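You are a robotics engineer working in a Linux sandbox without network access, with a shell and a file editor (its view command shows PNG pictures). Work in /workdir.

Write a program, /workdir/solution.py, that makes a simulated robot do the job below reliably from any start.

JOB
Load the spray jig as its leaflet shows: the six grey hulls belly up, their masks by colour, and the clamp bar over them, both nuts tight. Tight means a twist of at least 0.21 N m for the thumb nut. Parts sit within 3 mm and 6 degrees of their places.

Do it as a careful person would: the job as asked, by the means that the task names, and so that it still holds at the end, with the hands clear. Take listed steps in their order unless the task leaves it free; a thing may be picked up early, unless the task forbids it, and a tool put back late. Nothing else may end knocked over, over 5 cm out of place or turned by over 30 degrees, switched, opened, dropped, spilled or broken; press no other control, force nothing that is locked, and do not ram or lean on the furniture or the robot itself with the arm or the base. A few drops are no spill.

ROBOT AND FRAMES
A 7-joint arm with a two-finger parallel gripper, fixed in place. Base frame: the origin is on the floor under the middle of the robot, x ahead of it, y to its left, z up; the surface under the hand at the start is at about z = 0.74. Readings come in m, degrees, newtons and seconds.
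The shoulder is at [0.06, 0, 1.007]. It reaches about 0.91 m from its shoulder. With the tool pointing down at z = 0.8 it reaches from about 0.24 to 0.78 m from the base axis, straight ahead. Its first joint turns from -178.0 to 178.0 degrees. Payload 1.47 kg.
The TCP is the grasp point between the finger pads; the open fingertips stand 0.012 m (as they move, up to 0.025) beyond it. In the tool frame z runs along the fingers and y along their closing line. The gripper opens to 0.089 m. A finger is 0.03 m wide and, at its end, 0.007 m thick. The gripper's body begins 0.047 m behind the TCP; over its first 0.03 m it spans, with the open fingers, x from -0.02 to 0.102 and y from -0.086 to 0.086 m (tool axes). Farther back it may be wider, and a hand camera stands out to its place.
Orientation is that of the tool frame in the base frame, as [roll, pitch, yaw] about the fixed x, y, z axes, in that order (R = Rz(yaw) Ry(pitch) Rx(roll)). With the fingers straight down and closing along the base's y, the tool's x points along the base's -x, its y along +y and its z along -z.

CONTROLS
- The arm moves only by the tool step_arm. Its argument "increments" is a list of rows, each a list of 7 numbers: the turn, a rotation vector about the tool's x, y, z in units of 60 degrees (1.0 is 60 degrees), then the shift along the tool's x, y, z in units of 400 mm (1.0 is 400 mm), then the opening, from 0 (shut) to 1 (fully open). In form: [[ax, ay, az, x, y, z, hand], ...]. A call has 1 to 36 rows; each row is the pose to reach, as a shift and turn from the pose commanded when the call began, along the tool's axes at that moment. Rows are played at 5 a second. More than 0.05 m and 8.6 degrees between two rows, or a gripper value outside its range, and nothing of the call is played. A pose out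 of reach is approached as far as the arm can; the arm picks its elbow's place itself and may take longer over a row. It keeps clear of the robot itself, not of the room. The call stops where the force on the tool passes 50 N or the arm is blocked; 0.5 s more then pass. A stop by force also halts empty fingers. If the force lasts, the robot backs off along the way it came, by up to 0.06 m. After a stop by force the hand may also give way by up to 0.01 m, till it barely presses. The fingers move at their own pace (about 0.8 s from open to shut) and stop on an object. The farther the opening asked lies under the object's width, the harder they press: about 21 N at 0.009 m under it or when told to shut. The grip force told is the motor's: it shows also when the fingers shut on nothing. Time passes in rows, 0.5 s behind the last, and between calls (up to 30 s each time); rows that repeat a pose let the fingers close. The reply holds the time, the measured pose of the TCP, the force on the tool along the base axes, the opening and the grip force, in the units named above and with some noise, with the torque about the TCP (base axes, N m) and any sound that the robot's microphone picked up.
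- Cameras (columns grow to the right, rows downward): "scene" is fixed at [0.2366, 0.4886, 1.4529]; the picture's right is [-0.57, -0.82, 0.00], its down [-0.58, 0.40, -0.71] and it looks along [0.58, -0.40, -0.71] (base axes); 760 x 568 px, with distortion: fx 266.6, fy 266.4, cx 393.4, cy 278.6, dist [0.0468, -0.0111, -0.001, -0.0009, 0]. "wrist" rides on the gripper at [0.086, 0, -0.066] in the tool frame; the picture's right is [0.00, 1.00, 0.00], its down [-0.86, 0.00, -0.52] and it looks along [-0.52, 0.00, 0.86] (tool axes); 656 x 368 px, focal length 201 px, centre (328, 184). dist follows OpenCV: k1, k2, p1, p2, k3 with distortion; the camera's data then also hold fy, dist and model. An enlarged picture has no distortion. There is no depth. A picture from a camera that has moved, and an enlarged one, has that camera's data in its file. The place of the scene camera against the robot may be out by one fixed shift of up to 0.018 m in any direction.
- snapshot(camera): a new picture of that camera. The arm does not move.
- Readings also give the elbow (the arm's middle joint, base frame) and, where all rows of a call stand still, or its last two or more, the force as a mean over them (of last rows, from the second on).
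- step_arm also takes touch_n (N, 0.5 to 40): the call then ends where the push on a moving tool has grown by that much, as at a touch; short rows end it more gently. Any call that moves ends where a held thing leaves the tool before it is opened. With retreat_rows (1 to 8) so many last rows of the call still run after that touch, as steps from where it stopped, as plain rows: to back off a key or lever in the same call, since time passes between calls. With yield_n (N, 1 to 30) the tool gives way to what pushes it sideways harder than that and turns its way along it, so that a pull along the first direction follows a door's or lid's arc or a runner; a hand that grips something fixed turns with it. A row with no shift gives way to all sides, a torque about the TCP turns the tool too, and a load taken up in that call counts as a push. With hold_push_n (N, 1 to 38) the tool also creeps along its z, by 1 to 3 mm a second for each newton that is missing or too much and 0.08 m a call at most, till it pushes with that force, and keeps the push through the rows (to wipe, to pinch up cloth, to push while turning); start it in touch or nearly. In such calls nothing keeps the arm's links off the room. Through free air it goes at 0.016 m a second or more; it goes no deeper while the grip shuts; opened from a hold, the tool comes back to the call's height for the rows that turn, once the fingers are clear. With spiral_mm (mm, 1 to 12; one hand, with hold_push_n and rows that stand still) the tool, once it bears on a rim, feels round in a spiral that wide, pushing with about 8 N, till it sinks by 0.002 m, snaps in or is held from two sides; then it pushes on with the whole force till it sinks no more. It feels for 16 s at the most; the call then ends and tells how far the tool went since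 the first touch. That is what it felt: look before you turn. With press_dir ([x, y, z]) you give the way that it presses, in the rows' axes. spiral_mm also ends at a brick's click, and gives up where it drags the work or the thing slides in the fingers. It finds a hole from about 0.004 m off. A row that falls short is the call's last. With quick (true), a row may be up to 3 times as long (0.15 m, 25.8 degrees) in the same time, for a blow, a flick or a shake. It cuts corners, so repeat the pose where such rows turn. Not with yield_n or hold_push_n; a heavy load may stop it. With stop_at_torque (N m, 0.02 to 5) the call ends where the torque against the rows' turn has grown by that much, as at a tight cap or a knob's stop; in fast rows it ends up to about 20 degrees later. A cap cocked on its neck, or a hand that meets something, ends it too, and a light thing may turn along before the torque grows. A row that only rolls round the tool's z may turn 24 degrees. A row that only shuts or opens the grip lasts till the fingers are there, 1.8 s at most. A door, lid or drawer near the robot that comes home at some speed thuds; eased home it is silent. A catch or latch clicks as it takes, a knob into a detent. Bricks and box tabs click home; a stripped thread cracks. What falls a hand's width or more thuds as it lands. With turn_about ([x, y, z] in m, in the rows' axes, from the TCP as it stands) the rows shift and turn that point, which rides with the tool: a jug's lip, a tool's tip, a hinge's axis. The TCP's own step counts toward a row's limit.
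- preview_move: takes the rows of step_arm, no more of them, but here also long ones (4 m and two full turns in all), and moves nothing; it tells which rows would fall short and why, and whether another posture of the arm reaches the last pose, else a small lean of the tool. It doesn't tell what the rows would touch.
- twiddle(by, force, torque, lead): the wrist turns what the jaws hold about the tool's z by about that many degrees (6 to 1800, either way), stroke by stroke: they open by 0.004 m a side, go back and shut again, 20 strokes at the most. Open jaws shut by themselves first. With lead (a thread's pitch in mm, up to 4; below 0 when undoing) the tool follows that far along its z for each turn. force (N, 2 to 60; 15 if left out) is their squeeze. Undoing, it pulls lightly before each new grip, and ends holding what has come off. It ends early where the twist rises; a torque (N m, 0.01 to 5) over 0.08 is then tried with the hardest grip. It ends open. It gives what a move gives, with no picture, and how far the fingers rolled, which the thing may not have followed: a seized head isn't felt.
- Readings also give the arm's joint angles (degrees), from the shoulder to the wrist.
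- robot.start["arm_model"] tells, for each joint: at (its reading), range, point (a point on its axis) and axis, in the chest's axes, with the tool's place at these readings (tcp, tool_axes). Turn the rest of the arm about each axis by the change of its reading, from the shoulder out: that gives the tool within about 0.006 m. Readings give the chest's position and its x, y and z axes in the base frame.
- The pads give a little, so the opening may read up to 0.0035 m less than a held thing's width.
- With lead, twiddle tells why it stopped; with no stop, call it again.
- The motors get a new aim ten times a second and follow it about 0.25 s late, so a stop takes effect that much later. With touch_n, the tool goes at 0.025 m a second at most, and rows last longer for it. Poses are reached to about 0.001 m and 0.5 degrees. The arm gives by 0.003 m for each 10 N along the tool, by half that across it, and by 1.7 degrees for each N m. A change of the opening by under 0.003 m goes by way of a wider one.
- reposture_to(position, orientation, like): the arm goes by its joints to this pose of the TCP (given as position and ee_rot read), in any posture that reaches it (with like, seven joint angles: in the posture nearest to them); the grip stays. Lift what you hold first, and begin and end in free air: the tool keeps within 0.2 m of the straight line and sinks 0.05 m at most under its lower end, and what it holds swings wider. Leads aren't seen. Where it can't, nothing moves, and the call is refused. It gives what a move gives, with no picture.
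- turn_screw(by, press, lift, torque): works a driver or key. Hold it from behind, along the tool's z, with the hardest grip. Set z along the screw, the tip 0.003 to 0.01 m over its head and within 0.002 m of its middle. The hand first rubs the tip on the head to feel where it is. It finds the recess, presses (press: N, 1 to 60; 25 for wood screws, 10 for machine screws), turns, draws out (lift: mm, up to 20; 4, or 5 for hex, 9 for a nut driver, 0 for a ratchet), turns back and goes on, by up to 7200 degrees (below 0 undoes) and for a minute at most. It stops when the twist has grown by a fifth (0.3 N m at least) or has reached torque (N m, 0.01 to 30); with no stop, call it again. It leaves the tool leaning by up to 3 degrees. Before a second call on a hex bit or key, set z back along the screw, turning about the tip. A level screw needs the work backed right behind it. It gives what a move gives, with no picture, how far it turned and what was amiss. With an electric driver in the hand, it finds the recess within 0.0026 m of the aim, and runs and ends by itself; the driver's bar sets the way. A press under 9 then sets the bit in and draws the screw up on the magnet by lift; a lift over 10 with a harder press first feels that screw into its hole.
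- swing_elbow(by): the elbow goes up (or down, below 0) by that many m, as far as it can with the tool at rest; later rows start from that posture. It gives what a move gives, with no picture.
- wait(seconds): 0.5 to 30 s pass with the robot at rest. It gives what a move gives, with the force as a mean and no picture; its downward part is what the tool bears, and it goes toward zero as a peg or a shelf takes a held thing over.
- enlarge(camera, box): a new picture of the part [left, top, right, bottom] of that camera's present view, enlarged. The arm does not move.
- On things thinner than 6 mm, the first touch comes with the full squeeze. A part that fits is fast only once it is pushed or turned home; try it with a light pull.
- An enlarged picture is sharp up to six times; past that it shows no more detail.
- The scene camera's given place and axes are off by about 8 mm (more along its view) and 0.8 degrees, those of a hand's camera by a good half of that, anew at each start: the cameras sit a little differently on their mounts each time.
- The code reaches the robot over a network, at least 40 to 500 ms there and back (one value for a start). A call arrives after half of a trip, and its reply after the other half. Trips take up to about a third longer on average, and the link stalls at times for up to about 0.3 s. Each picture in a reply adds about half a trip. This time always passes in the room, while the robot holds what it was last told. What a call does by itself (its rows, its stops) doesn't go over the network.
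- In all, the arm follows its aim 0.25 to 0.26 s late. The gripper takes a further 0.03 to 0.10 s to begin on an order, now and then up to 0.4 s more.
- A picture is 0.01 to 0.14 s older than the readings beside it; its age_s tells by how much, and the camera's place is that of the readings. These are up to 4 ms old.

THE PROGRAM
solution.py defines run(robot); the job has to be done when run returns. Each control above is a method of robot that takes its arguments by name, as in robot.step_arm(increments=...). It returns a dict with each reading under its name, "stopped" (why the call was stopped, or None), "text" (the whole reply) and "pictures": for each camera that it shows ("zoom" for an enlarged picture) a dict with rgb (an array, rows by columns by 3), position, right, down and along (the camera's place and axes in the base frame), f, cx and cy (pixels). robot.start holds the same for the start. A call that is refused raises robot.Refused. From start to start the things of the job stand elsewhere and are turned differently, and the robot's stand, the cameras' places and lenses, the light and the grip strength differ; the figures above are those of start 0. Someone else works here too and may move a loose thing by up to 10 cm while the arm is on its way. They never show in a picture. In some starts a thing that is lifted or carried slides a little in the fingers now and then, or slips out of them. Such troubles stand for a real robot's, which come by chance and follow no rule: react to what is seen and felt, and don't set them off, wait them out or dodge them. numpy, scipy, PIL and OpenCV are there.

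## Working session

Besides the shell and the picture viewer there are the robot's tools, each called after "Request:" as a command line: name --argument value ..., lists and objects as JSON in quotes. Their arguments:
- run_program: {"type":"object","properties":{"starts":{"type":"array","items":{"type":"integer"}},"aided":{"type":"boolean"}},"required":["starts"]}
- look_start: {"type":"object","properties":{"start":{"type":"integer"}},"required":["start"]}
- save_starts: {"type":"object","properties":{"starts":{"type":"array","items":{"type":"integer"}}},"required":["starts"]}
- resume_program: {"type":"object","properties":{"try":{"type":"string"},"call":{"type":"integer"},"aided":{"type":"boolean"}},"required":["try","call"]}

Start 0 reads:
t: 0.0
position: [0.3663, -0.3528, 1.0518]
ee_rot: [180.0, 0.0, -179.9]
ft_force: [-0.7, 0.0, 0.0]
torque: [-0.02, -0.02, -0.03]
width: 0.0886
finger_force: 0.0
joint angles: [-48.2, -2.4, -0.8, 105.6, 0.0, 76.7, 130.9]
elbow: [0.0856, -0.0289, 1.3038]
chest position: [-0.0001, -0.0001, 1.0072]
chest axes: [[1.0, 0.0004, 0.0], [-0.0004, 1.0, 0.0], [0.0, 0.0, 1.0]]
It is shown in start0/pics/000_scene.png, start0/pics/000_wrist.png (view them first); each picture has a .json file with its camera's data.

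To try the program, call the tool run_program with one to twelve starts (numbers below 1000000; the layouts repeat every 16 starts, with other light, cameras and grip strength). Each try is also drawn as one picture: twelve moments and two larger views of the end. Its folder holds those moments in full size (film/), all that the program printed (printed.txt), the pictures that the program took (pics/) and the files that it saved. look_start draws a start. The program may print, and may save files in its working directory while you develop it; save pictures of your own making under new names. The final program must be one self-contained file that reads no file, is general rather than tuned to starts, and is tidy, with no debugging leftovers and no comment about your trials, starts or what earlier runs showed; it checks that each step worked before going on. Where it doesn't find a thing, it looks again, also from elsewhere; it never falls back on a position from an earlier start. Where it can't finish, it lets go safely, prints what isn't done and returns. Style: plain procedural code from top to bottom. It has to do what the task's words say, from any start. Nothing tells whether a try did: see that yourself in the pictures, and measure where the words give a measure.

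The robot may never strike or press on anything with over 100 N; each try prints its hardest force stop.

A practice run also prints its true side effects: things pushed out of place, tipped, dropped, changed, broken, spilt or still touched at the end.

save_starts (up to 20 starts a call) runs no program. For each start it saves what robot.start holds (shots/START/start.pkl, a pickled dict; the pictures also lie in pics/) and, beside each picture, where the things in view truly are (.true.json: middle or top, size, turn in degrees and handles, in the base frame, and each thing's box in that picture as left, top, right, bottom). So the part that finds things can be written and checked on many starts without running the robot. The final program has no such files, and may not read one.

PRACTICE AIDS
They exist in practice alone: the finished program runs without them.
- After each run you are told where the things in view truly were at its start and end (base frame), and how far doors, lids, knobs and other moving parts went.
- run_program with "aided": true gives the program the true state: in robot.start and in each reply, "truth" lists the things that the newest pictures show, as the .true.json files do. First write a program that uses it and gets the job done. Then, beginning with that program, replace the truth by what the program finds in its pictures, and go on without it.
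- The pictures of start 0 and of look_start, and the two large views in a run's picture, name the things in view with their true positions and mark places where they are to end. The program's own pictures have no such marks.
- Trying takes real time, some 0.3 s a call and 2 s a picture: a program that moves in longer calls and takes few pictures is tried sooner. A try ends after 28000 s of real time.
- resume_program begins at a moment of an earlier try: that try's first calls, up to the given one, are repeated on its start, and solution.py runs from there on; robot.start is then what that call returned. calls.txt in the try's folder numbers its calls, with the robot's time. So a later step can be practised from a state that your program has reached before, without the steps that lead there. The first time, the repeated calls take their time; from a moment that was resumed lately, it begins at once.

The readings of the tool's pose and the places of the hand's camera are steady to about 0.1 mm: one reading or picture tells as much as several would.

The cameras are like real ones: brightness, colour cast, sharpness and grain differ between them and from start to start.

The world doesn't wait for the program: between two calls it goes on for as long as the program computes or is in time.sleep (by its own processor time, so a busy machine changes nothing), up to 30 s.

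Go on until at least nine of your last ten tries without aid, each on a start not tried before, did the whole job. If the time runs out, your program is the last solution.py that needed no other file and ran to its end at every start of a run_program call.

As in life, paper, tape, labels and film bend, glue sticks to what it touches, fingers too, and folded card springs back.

```bash
cd /workdir; ls -laR . | head -50; cat start0/pics/*.json; nproc; free -g; python3 -c "import cv2, scipy, numpy; print(cv2.__version__, scipy.__version__, numpy.__version__)"
```

```text
.:
total 16
drwxr-xr-x  4 agent agent 4096 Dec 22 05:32 .
drwxr-xr-x 22 root  root  4096 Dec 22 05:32 ..
drwxr-xr-x  2 agent agent 4096 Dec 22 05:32 pics
drwxr-xr-x  3 agent agent 4096 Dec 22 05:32 start0

./pics:
total 8
drwxr-xr-x 2 agent agent 4096 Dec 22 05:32 .
drwxr-xr-x 4 agent agent 4096 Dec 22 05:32 ..

./start0:
total 12
drwxr-xr-x 3 agent agent 4096 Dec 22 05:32 .
drwxr-xr-x 4 agent agent 4096 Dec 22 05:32 ..
drwxr-xr-x 2 agent agent 4096 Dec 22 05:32 pics

./start0/pics:
total 908
drwxr-xr-x 2 agent agent   4096 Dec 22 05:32 .
drwxr-xr-x 3 agent agent   4096 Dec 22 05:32 ..
-rw-r--r-- 1 agent agent    278 Jan  1  1970 000_scene.json
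-rw-r--r-- 1 agent agent 528985 Jan  1  1970 000_scene.png
-rw-r--r-- 1 agent agent    194 Jan  1  1970 000_wrist.json
-rw-r--r-- 1 agent agent 380124 Jan  1  1970 000_wrist.png
{"position": [0.2366, 0.4886, 1.4529], "right": [-0.5659, -0.8245, 0.0], "down": [-0.5823, 0.3997, -0.7079], "along": [0.5836, -0.4006, -0.7063], "f": 266.6, "cx": 393.4, "cy": 278.6, "fy": 266.4, "dist": [0.0468, -0.0111, -0.001, -0.0009, 0], "model": "radial", "age_s": 0.026}{"position": [0.28, -0.3521, 1.1184], "right": [-0.0021, 1.0, 0.0001], "down": [0.8555, 0.0017, 0.5179], "along": [0.5179, 0.0011, -0.8555], "f": 201.3, "cx": 328.0, "cy": 184.0, "age_s": 0.043}2
               total        used        free      shared  buff/cache   available
Mem:               3           0           3           0           0           3
Swap:              0           0           0
4.12.0 1.16.1 2.3.5
```

View /workdir/start0/pics/000_scene.png

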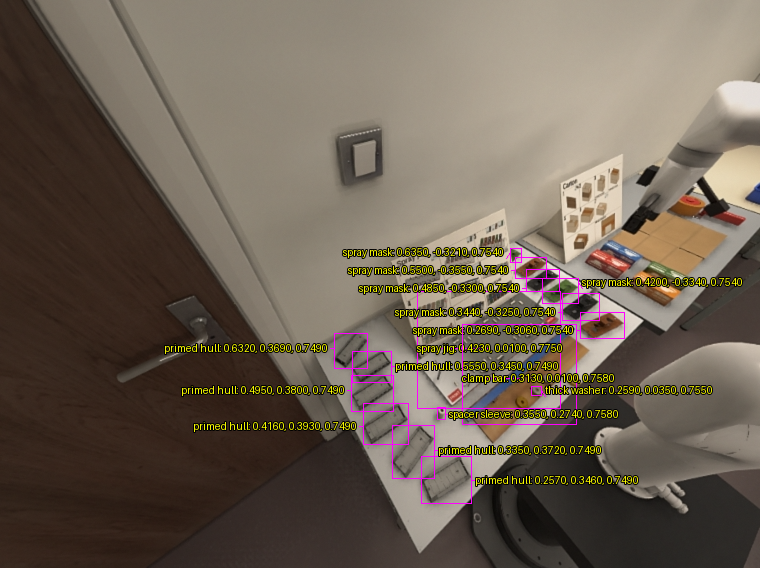

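View /workdir/start0/pics/000_wrist.png

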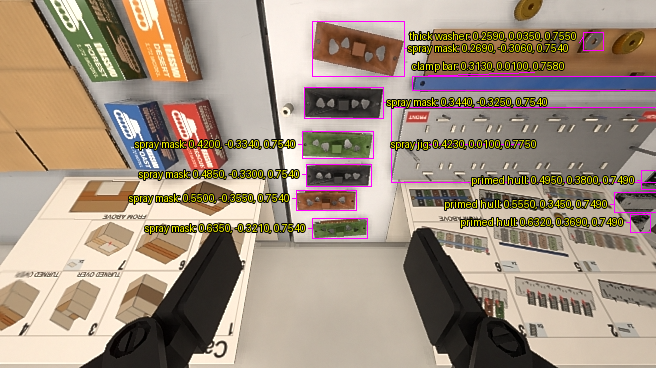

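Request:
save_starts --starts '[0,1,2,3,4,5,6,7,8,9,10,11,12,13,14,15]'

```text
shots/0: start.pkl, pics/000_scene.true.json, pics/000_wrist.true.json
shots/1: start.pkl, pics/000_scene.true.json, pics/000_wrist.true.json
shots/2: start.pkl, pics/000_scene.true.json, pics/000_wrist.true.json
shots/3: start.pkl, pics/000_scene.true.json, pics/000_wrist.true.json
shots/4: start.pkl, pics/000_scene.true.json, pics/000_wrist.true.json
shots/5: start.pkl, pics/000_scene.true.json, pics/000_wrist.true.json
shots/6: start.pkl, pics/000_scene.true.json, pics/000_wrist.true.json
shots/7: start.pkl, pics/000_scene.true.json, pics/000_wrist.true.json
shots/8: start.pkl, pics/000_scene.true.json, pics/000_wrist.true.json
shots/9: start.pkl, pics/000_scene.true.json, pics/000_wrist.true.json
shots/10: start.pkl, pics/000_scene.true.json, pics/000_wrist.true.json
shots/11: start.pkl, pics/000_scene.true.json, pics/000_wrist.true.json
shots/12: start.pkl, pics/000_scene.true.json, pics/000_wrist.true.json
shots/13: start.pkl, pics/000_scene.true.json, pics/000_wrist.true.json
shots/14: start.pkl, pics/000_scene.true.json, pics/000_wrist.true.json
shots/15: start.pkl, pics/000_scene.true.json, pics/000_wrist.true.json
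```

```bash
cd /workdir; ls shots/0 shots/0/pics; cat shots/0/pics/000_scene.true.json; echo; python3 -c "
import pickle
s=pickle.load(open('shots/0/start.pkl','rb'))
for k,v in s.items():
    if k=='pictures':
        for c,p in v.items(): print(c,{a:(b if a!='rgb' else b.shape) for a,b in p.items()})
    else: print(k,':',v)
"
```

```text
shots/0:
pics
start.pkl

shots/0/pics:
000_scene.json
000_scene.png
000_scene.true.json
000_wrist.json
000_wrist.png
000_wrist.true.json
{"time_s": 0.0, "things": [{"name": "spray jig", "centre": [0.423, 0.01, 0.775], "size": [0.456, 0.14, 0.07], "yaw": -90.0, "tilt": 0, "foot_top_z": [0.74, 0.81], "box": [417, 291, 560, 408]}, {"name": "primed hull", "centre": [0.257, 0.346, 0.749], "size": [0.1, 0.041, 0.018], "yaw": -100.0, "tilt": 0, "foot_top_z": [0.74, 0.758], "box": [421, 456, 471, 503]}, {"name": "primed hull", "centre": [0.335, 0.372, 0.749], "size": [0.1, 0.041, 0.018], "yaw": -77.0, "tilt": 0, "foot_top_z": [0.74, 0.758], "box": [392, 425, 434, 478]}, {"name": "primed hull", "centre": [0.416, 0.393, 0.749], "size": [0.1, 0.041, 0.018], "yaw": -94.0, "tilt": 0, "foot_top_z": [0.74, 0.758], "box": [363, 403, 408, 444]}, {"name": "primed hull", "centre": [0.495, 0.38, 0.749], "size": [0.1, 0.041, 0.018], "yaw": -92.0, "tilt": 0, "foot_top_z": [0.74, 0.758], "box": [351, 375, 393, 411]}, {"name": "primed hull", "centre": [0.555, 0.345, 0.749], "size": [0.1, 0.041, 0.018], "yaw": -91.0, "tilt": 0, "foot_top_z": [0.74, 0.758], "box": [352, 351, 391, 382]}, {"name": "primed hull", "centre": [0.632, 0.369, 0.749], "size": [0.1, 0.041, 0.018], "yaw": 113.0, "tilt": 0, "foot_top_z": [0.74, 0.758], "box": [334, 333, 367, 368]}, {"name": "spray mask", "centre": [0.42, -0.334, 0.754], "size": [0.13, 0.047, 0.028], "yaw": -92.0, "tilt":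 0, "foot_top_z": [0.74, 0.768], "box": [542, 278, 578, 303]}, {"name": "spray mask", "centre": [0.269, -0.306, 0.754], "size": [0.13, 0.047, 0.028], "yaw": -101.0, "tilt": 0, "foot_top_z": [0.74, 0.768], "box": [580, 312, 624, 338]}, {"name": "spray mask", "centre": [0.344, -0.325, 0.754], "size": [0.13, 0.047, 0.028], "yaw": -91.0, "tilt": 0, "foot_top_z": [0.74, 0.768], "box": [562, 293, 599, 320]}, {"name": "spray mask", "centre": [0.55, -0.355, 0.754], "size": [0.13, 0.047, 0.028], "yaw": -89.0, "tilt": 0, "foot_top_z": [0.74, 0.768], "box": [515, 257, 546, 278]}, {"name": "spray mask", "centre": [0.635, -0.321, 0.754], "size": [0.13, 0.047, 0.028], "yaw": -85.0, "tilt": 0, "foot_top_z": [0.74, 0.768], "box": [510, 248, 521, 262]}, {"name": "spray mask", "centre": [0.485, -0.33, 0.754], "size": [0.13, 0.047, 0.028], "yaw": -90.0, "tilt": 0, "foot_top_z": [0.74, 0.768], "box": [526, 269, 559, 291]}, {"name": "clamp bar", "centre": [0.313, 0.01, 0.758], "size": [0.448, 0.018, 0.008], "yaw": -90.0, "tilt": 0, "foot_top_z": [0.754, 0.762], "box": [462, 324, 576, 424]}, {"name": "spacer sleeve", "centre": [0.355, 0.274, 0.758], "size": [0.016, 0.016, 0.037], "yaw": 92.0, "tilt": 0, "foot_top_z": [0.74, 0.777], "box": [437, 407, 445, 419]}, {"name": "thick washer", "centre": [0.259, 0.035, 0.755], "size": [0.022, 0.022, 0.004], "yaw": 90.0, "tilt": 0, "foot_top_z": [0.753, 0.757], "box": [531, 386, 541, 395]}]}
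stopped : None
text : t: 0.0
position: [0.3663, -0.3528, 1.0518]
ee_rot: [180.0, 0.0, -179.9]
ft_force: [-0.7, 0.0, 0.0]
torque: [-0.02, -0.02, -0.03]
width: 0.0886
finger_force: 0.0
joint angles: [-48.2, -2.4, -0.8, 105.6, 0.0, 76.7, 130.9]
elbow: [0.0856, -0.0289, 1.3038]
chest position: [-0.0001, -0.0001, 1.0072]
chest axes: [[1.0, 0.0004, 0.0], [-0.0004, 1.0, 0.0], [0.0, 0.0, 1.0]]
t : 0.0
position : [0.3663, -0.3528, 1.0518]
ee_rot : [180.0, 0.0, -179.9]
ft_force : [-0.7, 0.0, 0.0]
torque : [-0.02, -0.02, -0.03]
width : 0.0886
finger_force : 0.0
joint angles : [-48.2, -2.4, -0.8, 105.6, 0.0, 76.7, 130.9]
elbow : [0.0856, -0.0289, 1.3038]
chest position : [-0.0001, -0.0001, 1.0072]
chest axes : [[1.0, 0.0004, 0.0], [-0.0004, 1.0, 0.0], [0.0, 0.0, 1.0]]
scene {'position': array([0.2366, 0.4886, 1.4529]), 'right': array([-0.5659, -0.8245,  0.    ]), 'down': array([-0.5823,  0.3997, -0.7079]), 'along': array([ 0.5836, -0.4006, -0.7063]), 'f': 266.6, 'cx': 393.4, 'cy': 278.6, 'fy': 266.4, 'dist': array([ 0.0468, -0.0111, -0.001 , -0.0009,  0.    ]), 'model': 'radial', 'age_s': 0.026, 'rgb': (568, 760, 3)}
wrist {'position': array([ 0.28  , -0.3521,  1.1184]), 'right': array([-2.1e-03,  1.0e+00,  1.0e-04]), 'down': array([0.8555, 0.0017, 0.5179]), 'along': array([ 0.5179,  0.0011, -0.8555]), 'f': 201.3, 'cx': 328.0, 'cy': 184.0, 'age_s': 0.043, 'rgb': (368, 656, 3)}
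arm_model : {'at': [-48.23, -2.37, -0.82, 105.63, -0.03, 76.74, 130.91], 'range': [[-175.0, 175.0], [-116.0, 118.0], [-175.0, 175.0], [-3.0, 181.0], [-175.0, 175.0], [-95.0, 178.0], [-175.0, 175.0]], 'point': [[0.06, 0.0, 0.0], [0.06, 0.0, 0.0], [0.0519, 0.009, 0.2927], [0.0863, -0.0306, 0.2949], [0.3164, -0.2958, 0.2918], [0.3164, -0.2958, 0.2918], [0.3663, -0.3532, 0.1948]], 'axis': [[0.0, 0.0, 1.0], [0.7458, 0.6662, 0.0], [-0.0276, 0.0309, 0.9991], [0.7553, 0.6554, 0.0006], [0.638, -0.7351, -0.2294], [0.7552, 0.6555, 0.0], [0.0001, 0.0, -1.0]], 'slides': [False, False, False, False, False, False, False], 'tcp': [0.3663, -0.3532, 0.045], 'tool_axes': [[-1.0, -0.0008, -0.0001], [-0.0008, 1.0, 0.0], [0.0001, 0.0, -1.0]]}
```

```bash
cd /workdir; python3 -c "
import pickle, cv2, numpy as np, json
ims=[];ws=[]
for i in range(16):
    s=pickle.load(open(f'shots/{i}/start.pkl','rb'))
    p=s['pictures']['scene']; w=s['pictures']['wrist']
    print(i,s['position'],s['ee_rot'],p['position'],p['along'],p['f'],p['rgb'].shape,w['f'],w['rgb'].shape, s['chest position'])
    ims.append(cv2.resize(p['rgb'],(506,378)));ws.append(cv2.resize(w['rgb'],(492,276)))
cv2.imwrite('m_scene.png',np.vstack([np.hstack(ims[i*4:i*4+4]) for i in range(4)])[:,:,::-1])
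cv2.imwrite('m_wrist.png',np.vstack([np.hstack(ws[i*4:i*4+4]) for i in range(4)])[:,:,::-1])
for i in range(16):
    th={}
    for c in ('scene','wrist'):
        for t in json.load(open(f'shots/{i}/pics/000_{c}.true.json'))['things']:
            th[(t['name'],tuple(t['centre']))]=t
    print('---',i)
    for k in sorted(th): t=th[k]; print('  ',t['name'],t['centre'],t['size'],t['yaw'],t['tilt'])
" > allstarts.txt; head -120 allstarts.txt
```

```text
0 [0.3663, -0.3528, 1.0518] [180.0, 0.0, -179.9] [0.2366 0.4886 1.4529] [ 0.5836 -0.4006 -0.7063] 266.6 (568, 760, 3) 201.3 (368, 656, 3) [-0.0001, -0.0001, 1.0072]
1 [0.3653, 0.1318, 1.007] [180.0, 0.0, 180.0] [ 0.0631 -0.6296  1.298 ] [ 0.4606  0.7153 -0.5256] 368.8 (568, 760, 3) 201.3 (368, 656, 3) [-0.0001, -0.0, 1.0071]
2 [0.3885, 0.1414, 1.0949] [-180.0, 0.0, 180.0] [0.231  0.4938 1.4475] [ 0.3866 -0.2194 -0.8958] 257.6 (568, 760, 3) 201.3 (368, 656, 3) [-0.0001, 0.0002, 1.0071]
3 [0.4476, 0.1174, 0.9981] [180.0, 0.0, -180.0] [ 0.412  -0.4769  1.2963] [ 0.4224  0.8125 -0.4018] 298.4 (568, 760, 3) 201.3 (368, 656, 3) [-0.0001, 0.0001, 1.0072]
4 [0.412, 0.3401, 1.0793] [-180.0, 0.0, 180.0] [0.0661 0.5043 1.2899] [ 0.5647  0.151  -0.8113] 275.9 (568, 760, 3) 201.3 (368, 656, 3) [0.0, 0.0001, 1.0071]
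5 [0.1924, 0.378, 1.0061] [-180.0, 0.0, 180.0] [ 0.3926 -0.4749  1.3018] [-0.261   0.8822 -0.3919] 287.4 (568, 760, 3) 201.3 (368, 656, 3) [0.0, -0.0, 1.0071]
6 [0.4659, -0.1795, 1.0298] [-180.0, 0.0, 180.0] [ 0.0682 -0.4902  1.4483] [ 0.6419  0.3426 -0.686 ] 349.6 (568, 760, 3) 201.3 (368, 656, 3) [0.0, -0.0, 1.0068]
7 [0.4393, -0.1455, 1.0249] [180.0, 0.0, -180.0] [0.2288 0.4918 1.4472] [ 0.3087 -0.2871 -0.9068] 293.1 (568, 760, 3) 201.3 (368, 656, 3) [0.0002, -0.0, 1.007]
8 [0.38, 0.0368, 1.064] [180.0, 0.0, 180.0] [ 0.068  -0.6447  1.4515] [ 0.6328  0.1846 -0.752 ] 287.9 (568, 760, 3) 201.3 (368, 656, 3) [-0.0, -0.0001, 1.0068]
9 [0.4575, -0.0706, 1.0916] [180.0, 0.0, -180.0] [0.3945 0.4875 1.4428] [-0.1934 -0.4375 -0.8782] 267.4 (568, 760, 3) 201.3 (368, 656, 3) [0.0001, 0.0, 1.0069]
10 [0.4282, 0.2261, 1.0372] [180.0, 0.0, -180.0] [ 0.3951 -0.6283  1.4552] [-0.1696  0.7634 -0.6233] 363.3 (568, 760, 3) 201.3 (368, 656, 3) [0.0001, 0.0001, 1.0072]
11 [0.4498, -0.2877, 1.0131] [180.0, 0.1, -179.9] [ 0.0592 -0.4859  1.2762] [ 0.3246  0.4984 -0.8039] 314.3 (568, 760, 3) 201.3 (368, 656, 3) [-0.0, 0.0001, 1.0072]
12 [0.2728, 0.4301, 1.0062] [-180.0, 0.0, -180.0] [ 0.3923 -0.4819  1.2924] [-0.2688  0.6347 -0.7245] 282.4 (568, 760, 3) 201.3 (368, 656, 3) [-0.0, 0.0, 1.007]
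13 [0.1833, -0.3113, 1.0605] [-180.0, 0.0, -180.0] [0.2257 0.4824 1.4462] [ 0.2005 -0.618  -0.7602] 344.1 (568, 760, 3) 201.3 (368, 656, 3) [-0.0, -0.0, 1.007]
14 [0.405, -0.1576, 1.0696] [-180.0, 0.0, 180.0] [0.0699 0.4946 1.2932] [ 0.6968 -0.1868 -0.6925] 257.6 (568, 760, 3) 201.3 (368, 656, 3) [-0.0, 0.0001, 1.0071]
15 [0.2789, -0.3812, 1.0355] [180.0, 0.0, -180.0] [0.2251 0.4836 1.4503] [ 0.1817 -0.5789 -0.7949] 299.0 (568, 760, 3) 201.3 (368, 656, 3) [-0.0001, 0.0001, 1.0069]
--- 0
   clamp bar [0.313, 0.01, 0.758] [0.448, 0.018, 0.008] -90.0 0
   primed hull [0.257, 0.346, 0.749] [0.1, 0.041, 0.018] -100.0 0
   primed hull [0.335, 0.372, 0.749] [0.1, 0.041, 0.018] -77.0 0
   primed hull [0.416, 0.393, 0.749] [0.1, 0.041, 0.018] -94.0 0
   primed hull [0.495, 0.38, 0.749] [0.1, 0.041, 0.018] -92.0 0
   primed hull [0.555, 0.345, 0.749] [0.1, 0.041, 0.018] -91.0 0
   primed hull [0.632, 0.369, 0.749] [0.1, 0.041, 0.018] 113.0 0
   spacer sleeve [0.355, 0.274, 0.758] [0.016, 0.016, 0.037] 92.0 0
   spray jig [0.423, 0.01, 0.775] [0.456, 0.14, 0.07] -90.0 0
   spray mask [0.269, -0.306, 0.754] [0.13, 0.047, 0.028] -101.0 0
   spray mask [0.344, -0.325, 0.754] [0.13, 0.047, 0.028] -91.0 0
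   spray mask [0.42, -0.334, 0.754] [0.13, 0.047, 0.028] -92.0 0
   spray mask [0.485, -0.33, 0.754] [0.13, 0.047, 0.028] -90.0 0
   spray mask [0.55, -0.355, 0.754] [0.13, 0.047, 0.028] -89.0 0
   spray mask [0.635, -0.321, 0.754] [0.13, 0.047, 0.028] -85.0 0
   thick washer [0.259, 0.035, 0.755] [0.022, 0.022, 0.004] 90.0 0
--- 1
   clamp bar [0.367, 0.009, 0.758] [0.448, 0.018, 0.008] -89.0 0
   primed hull [0.31, 0.326, 0.749] [0.1, 0.041, 0.018] -99.0 0
   primed hull [0.387, 0.341, 0.749] [0.1, 0.041, 0.018] -105.0 0
   primed hull [0.466, 0.328, 0.749] [0.1, 0.041, 0.018] -91.0 0
   primed hull [0.535, 0.329, 0.749] [0.1, 0.041, 0.018] -79.0 0
   primed hull [0.607, 0.361, 0.749] [0.1, 0.041, 0.018] -84.0 0
   primed hull [0.685, 0.346, 0.749] [0.1, 0.041, 0.018] 92.0 0
   spacer sleeve [0.266, -0.025, 0.758] [0.016, 0.016, 0.037] -41.0 0
   spray jig [0.473, 0.01, 0.775] [0.456, 0.14, 0.07] -90.0 0
   spray mask [0.299, -0.28, 0.754] [0.13, 0.047, 0.028] -91.0 0
   spray mask [0.369, -0.327, 0.754] [0.13, 0.047, 0.028] -85.0 0
   spray mask [0.46, -0.325, 0.754] [0.13, 0.047, 0.028] 91.0 0
   spray mask [0.524, -0.334, 0.754] [0.13, 0.047, 0.028] -89.0 0
   spray mask [0.602, -0.304, 0.754] [0.13, 0.047, 0.028] -94.0 0
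   spray mask [0.674, -0.337, 0.754] [0.13, 0.047, 0.028] -90.0 0
   thick washer [0.313, 0.033, 0.755] [0.022, 0.022, 0.004] 91.0 0
--- 2
   clamp bar [0.32, 0.264, 0.758] [0.448, 0.018, 0.008] -45.0 0
   primed hull [0.04, 0.471, 0.749] [0.1, 0.041, 0.018] 158.0 0
   primed hull [0.09, 0.535, 0.749] [0.1, 0.041, 0.018] -40.0 0
   primed hull [0.174, 0.547, 0.749] [0.1, 0.041, 0.018] -36.0 0
   primed hull [0.248, 0.616, 0.749] [0.1, 0.041, 0.018] -31.0 0
   primed hull [0.304, 0.678, 0.749] [0.1, 0.041, 0.018] 137.0 0
   primed hull [0.314, 0.762, 0.749] [0.1, 0.041, 0.018] 135.0 0
   spacer sleeve [0.083, 0.366, 0.758] [0.016, 0.016, 0.037] -66.0 0
   spray jig [0.398, 0.342, 0.775] [0.456, 0.14, 0.07] -45.0 0
   spray mask [0.532, -0.007, 0.754] [0.13, 0.047, 0.028] -51.0 0
   spray mask [0.583, 0.046, 0.754] [0.13, 0.047, 0.028] -43.0 0
   spray mask [0.628, 0.101, 0.754] [0.13, 0.047, 0.028] -50.0 0
   spray mask [0.682, 0.145, 0.754] [0.13, 0.047, 0.028] -45.0 0
   spray mask [0.714, 0.215, 0.754] [0.13, 0.047, 0.028] -43.0 0
   spray mask [0.756, 0.273, 0.754] [0.13, 0.047, 0.028] 130.0 0
   thick washer [0.264, 0.243, 0.755] [0.022, 0.022, 0.004] 135.0 0
--- 3
   clamp bar [0.356, 0.228, 0.758] [0.448, 0.018, 0.008] -45.0 0
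   primed hull [0.112, 0.401, 0.749] [0.1, 0.041, 0.018] -35.0 0
   primed hull [0.162, 0.478, 0.749] [0.1, 0.041, 0.018] -48.0 0
   primed hull [0.166, 0.561, 0.749] [0.1, 0.041, 0.018] -48.0 0
   primed hull [0.268, 0.571, 0.749] [0.1, 0.041, 0.018] -43.0 0
   primed hull [0.29, 0.636, 0.749] [0.1, 0.041, 0.018] -46.0 0
   primed hull [0.365, 0.676, 0.749] [0.1, 0.041, 0.018] 169.0 0
   spacer sleeve [0.057, 0.478, 0.758] [0.016, 0.016, 0.037] -134.0 0
   spray jig [0.433, 0.306, 0.775] [0.456, 0.14, 0.07] -45.0 0
   spray mask [0.527, -0.042, 0.754] [0.13, 0.047, 0.028] -54.0 0
   spray mask [0.598, 0.008, 0.754] [0.13, 0.047, 0.028] 139.0 0
   spray mask [0.671, 0.05, 0.754] [0.13, 0.047, 0.028] -41.0 0
   spray mask [0.731, 0.094, 0.754] [0.13, 0.047, 0.028] -42.0 0
   spray mask [0.767, 0.159, 0.754] [0.13, 0.047, 0.028] -46.0 0
   spray mask [0.83, 0.197, 0.754] [0.13, 0.047, 0.028] -39.0 0
   thick washer [0.3, 0.208, 0.755] [0.022, 0.022, 0.004] 135.0 0
--- 4
   clamp bar [0.356, 0.299, 0.758] [0.448, 0.018, 0.008] -45.0 0
   primed hull [0.07, 0.529, 0.749] [0.1, 0.041, 0.018] -62.0 0
   primed hull [0.139, 0.573, 0.749] [0.1, 0.041, 0.018] -46.0 0
   primed hull [0.191, 0.608, 0.749] [0.1, 0.041, 0.018] -44.0 0
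   primed hull [0.232, 0.658, 0.749] [0.1, 0.041, 0.018] -40.0 0
   primed hull [0.259, 0.737, 0.749] [0.1, 0.041, 0.018] -46.0 0
   primed hull [0.317, 0.787, 0.749] [0.1, 0.041, 0.018] -64.0 0
   spacer sleeve [0.284, 0.592, 0.758] [0.016, 0.016, 0.037] 35.0 0
   spray jig [0.433, 0.377, 0.775] [0.456, 0.14, 0.07] -45.0 0
   spray mask [0.531, 0.047, 0.754] [0.13, 0.047, 0.028] -49.0 0
   spray mask [0.612, 0.085, 0.754] [0.13, 0.047, 0.028] -42.0 0
   spray mask [0.668, 0.131, 0.754] [0.13, 0.047, 0.028] -47.0 0
   spray mask [0.722, 0.17, 0.754] [0.13, 0.047, 0.028] -47.0 0
   spray mask [0.791, 0.221, 0.754] [0.13, 0.047, 0.028] -35.0 0
   spray mask [0.826, 0.292, 0.754] [0.13, 0.047, 0.028] -45.0 0
   thick washer [0.3, 0.279, 0.755] [0.022, 0.022, 0.004] 135.0 0
--- 5
   clamp bar [0.265, 0.309, 0.758] [0.448, 0.018, 0.008] -46.0 0
   primed hull [0.002, 0.505, 0.749] [0.1, 0.041, 0.018] -42.0 0
   primed hull [0.026, 0.568, 0.749] [0.1, 0.041, 0.018] -45.0 0
   primed hull [0.098, 0.581, 0.749] [0.1, 0.041, 0.018] -44.0 0
   primed hull [0.179, 0.635, 0.749] [0.1, 0.041, 0.018] -21.0 0
   primed hull [0.22, 0.71, 0.749] [0.1, 0.041, 0.018] -48.0 0
   primed hull [0.282, 0.75, 0.749] [0.1, 0.041, 0.018] -44.0 0
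   spacer sleeve [0.059, 0.666, 0.758] [0.016, 0.016, 0.037] -43.0 0
   spray jig [0.363, 0.377, 0.775] [0.456, 0.14, 0.07] -45.0 0
   spray mask [0.452, 0.048, 0.754] [0.13, 0.047, 0.028] -43.0 0
   spray mask [0.582, 0.011, 0.754] [0.13, 0.047, 0.028] -46.0 0
   spray mask [0.598, 0.131, 0.754] [0.13, 0.047, 0.028] -47.0 0
   spray mask [0.647, 0.18, 0.754] [0.13, 0.047, 0.028] -45.0 0
   spray mask [0.687, 0.237, 0.754] [0.13, 0.047, 0.028] -41.0 0
   spray mask [0.75, 0.295, 0.754] [0.13, 0.047, 0.028] -39.0 0
   thick washer [0.209, 0.289, 0.755] [0.022, 0.022, 0.004] 134.0 0
--- 6
   clamp bar [0.363, -0.04, 0.758] [0.448, 0.018, 0.008] -90.0 0
```

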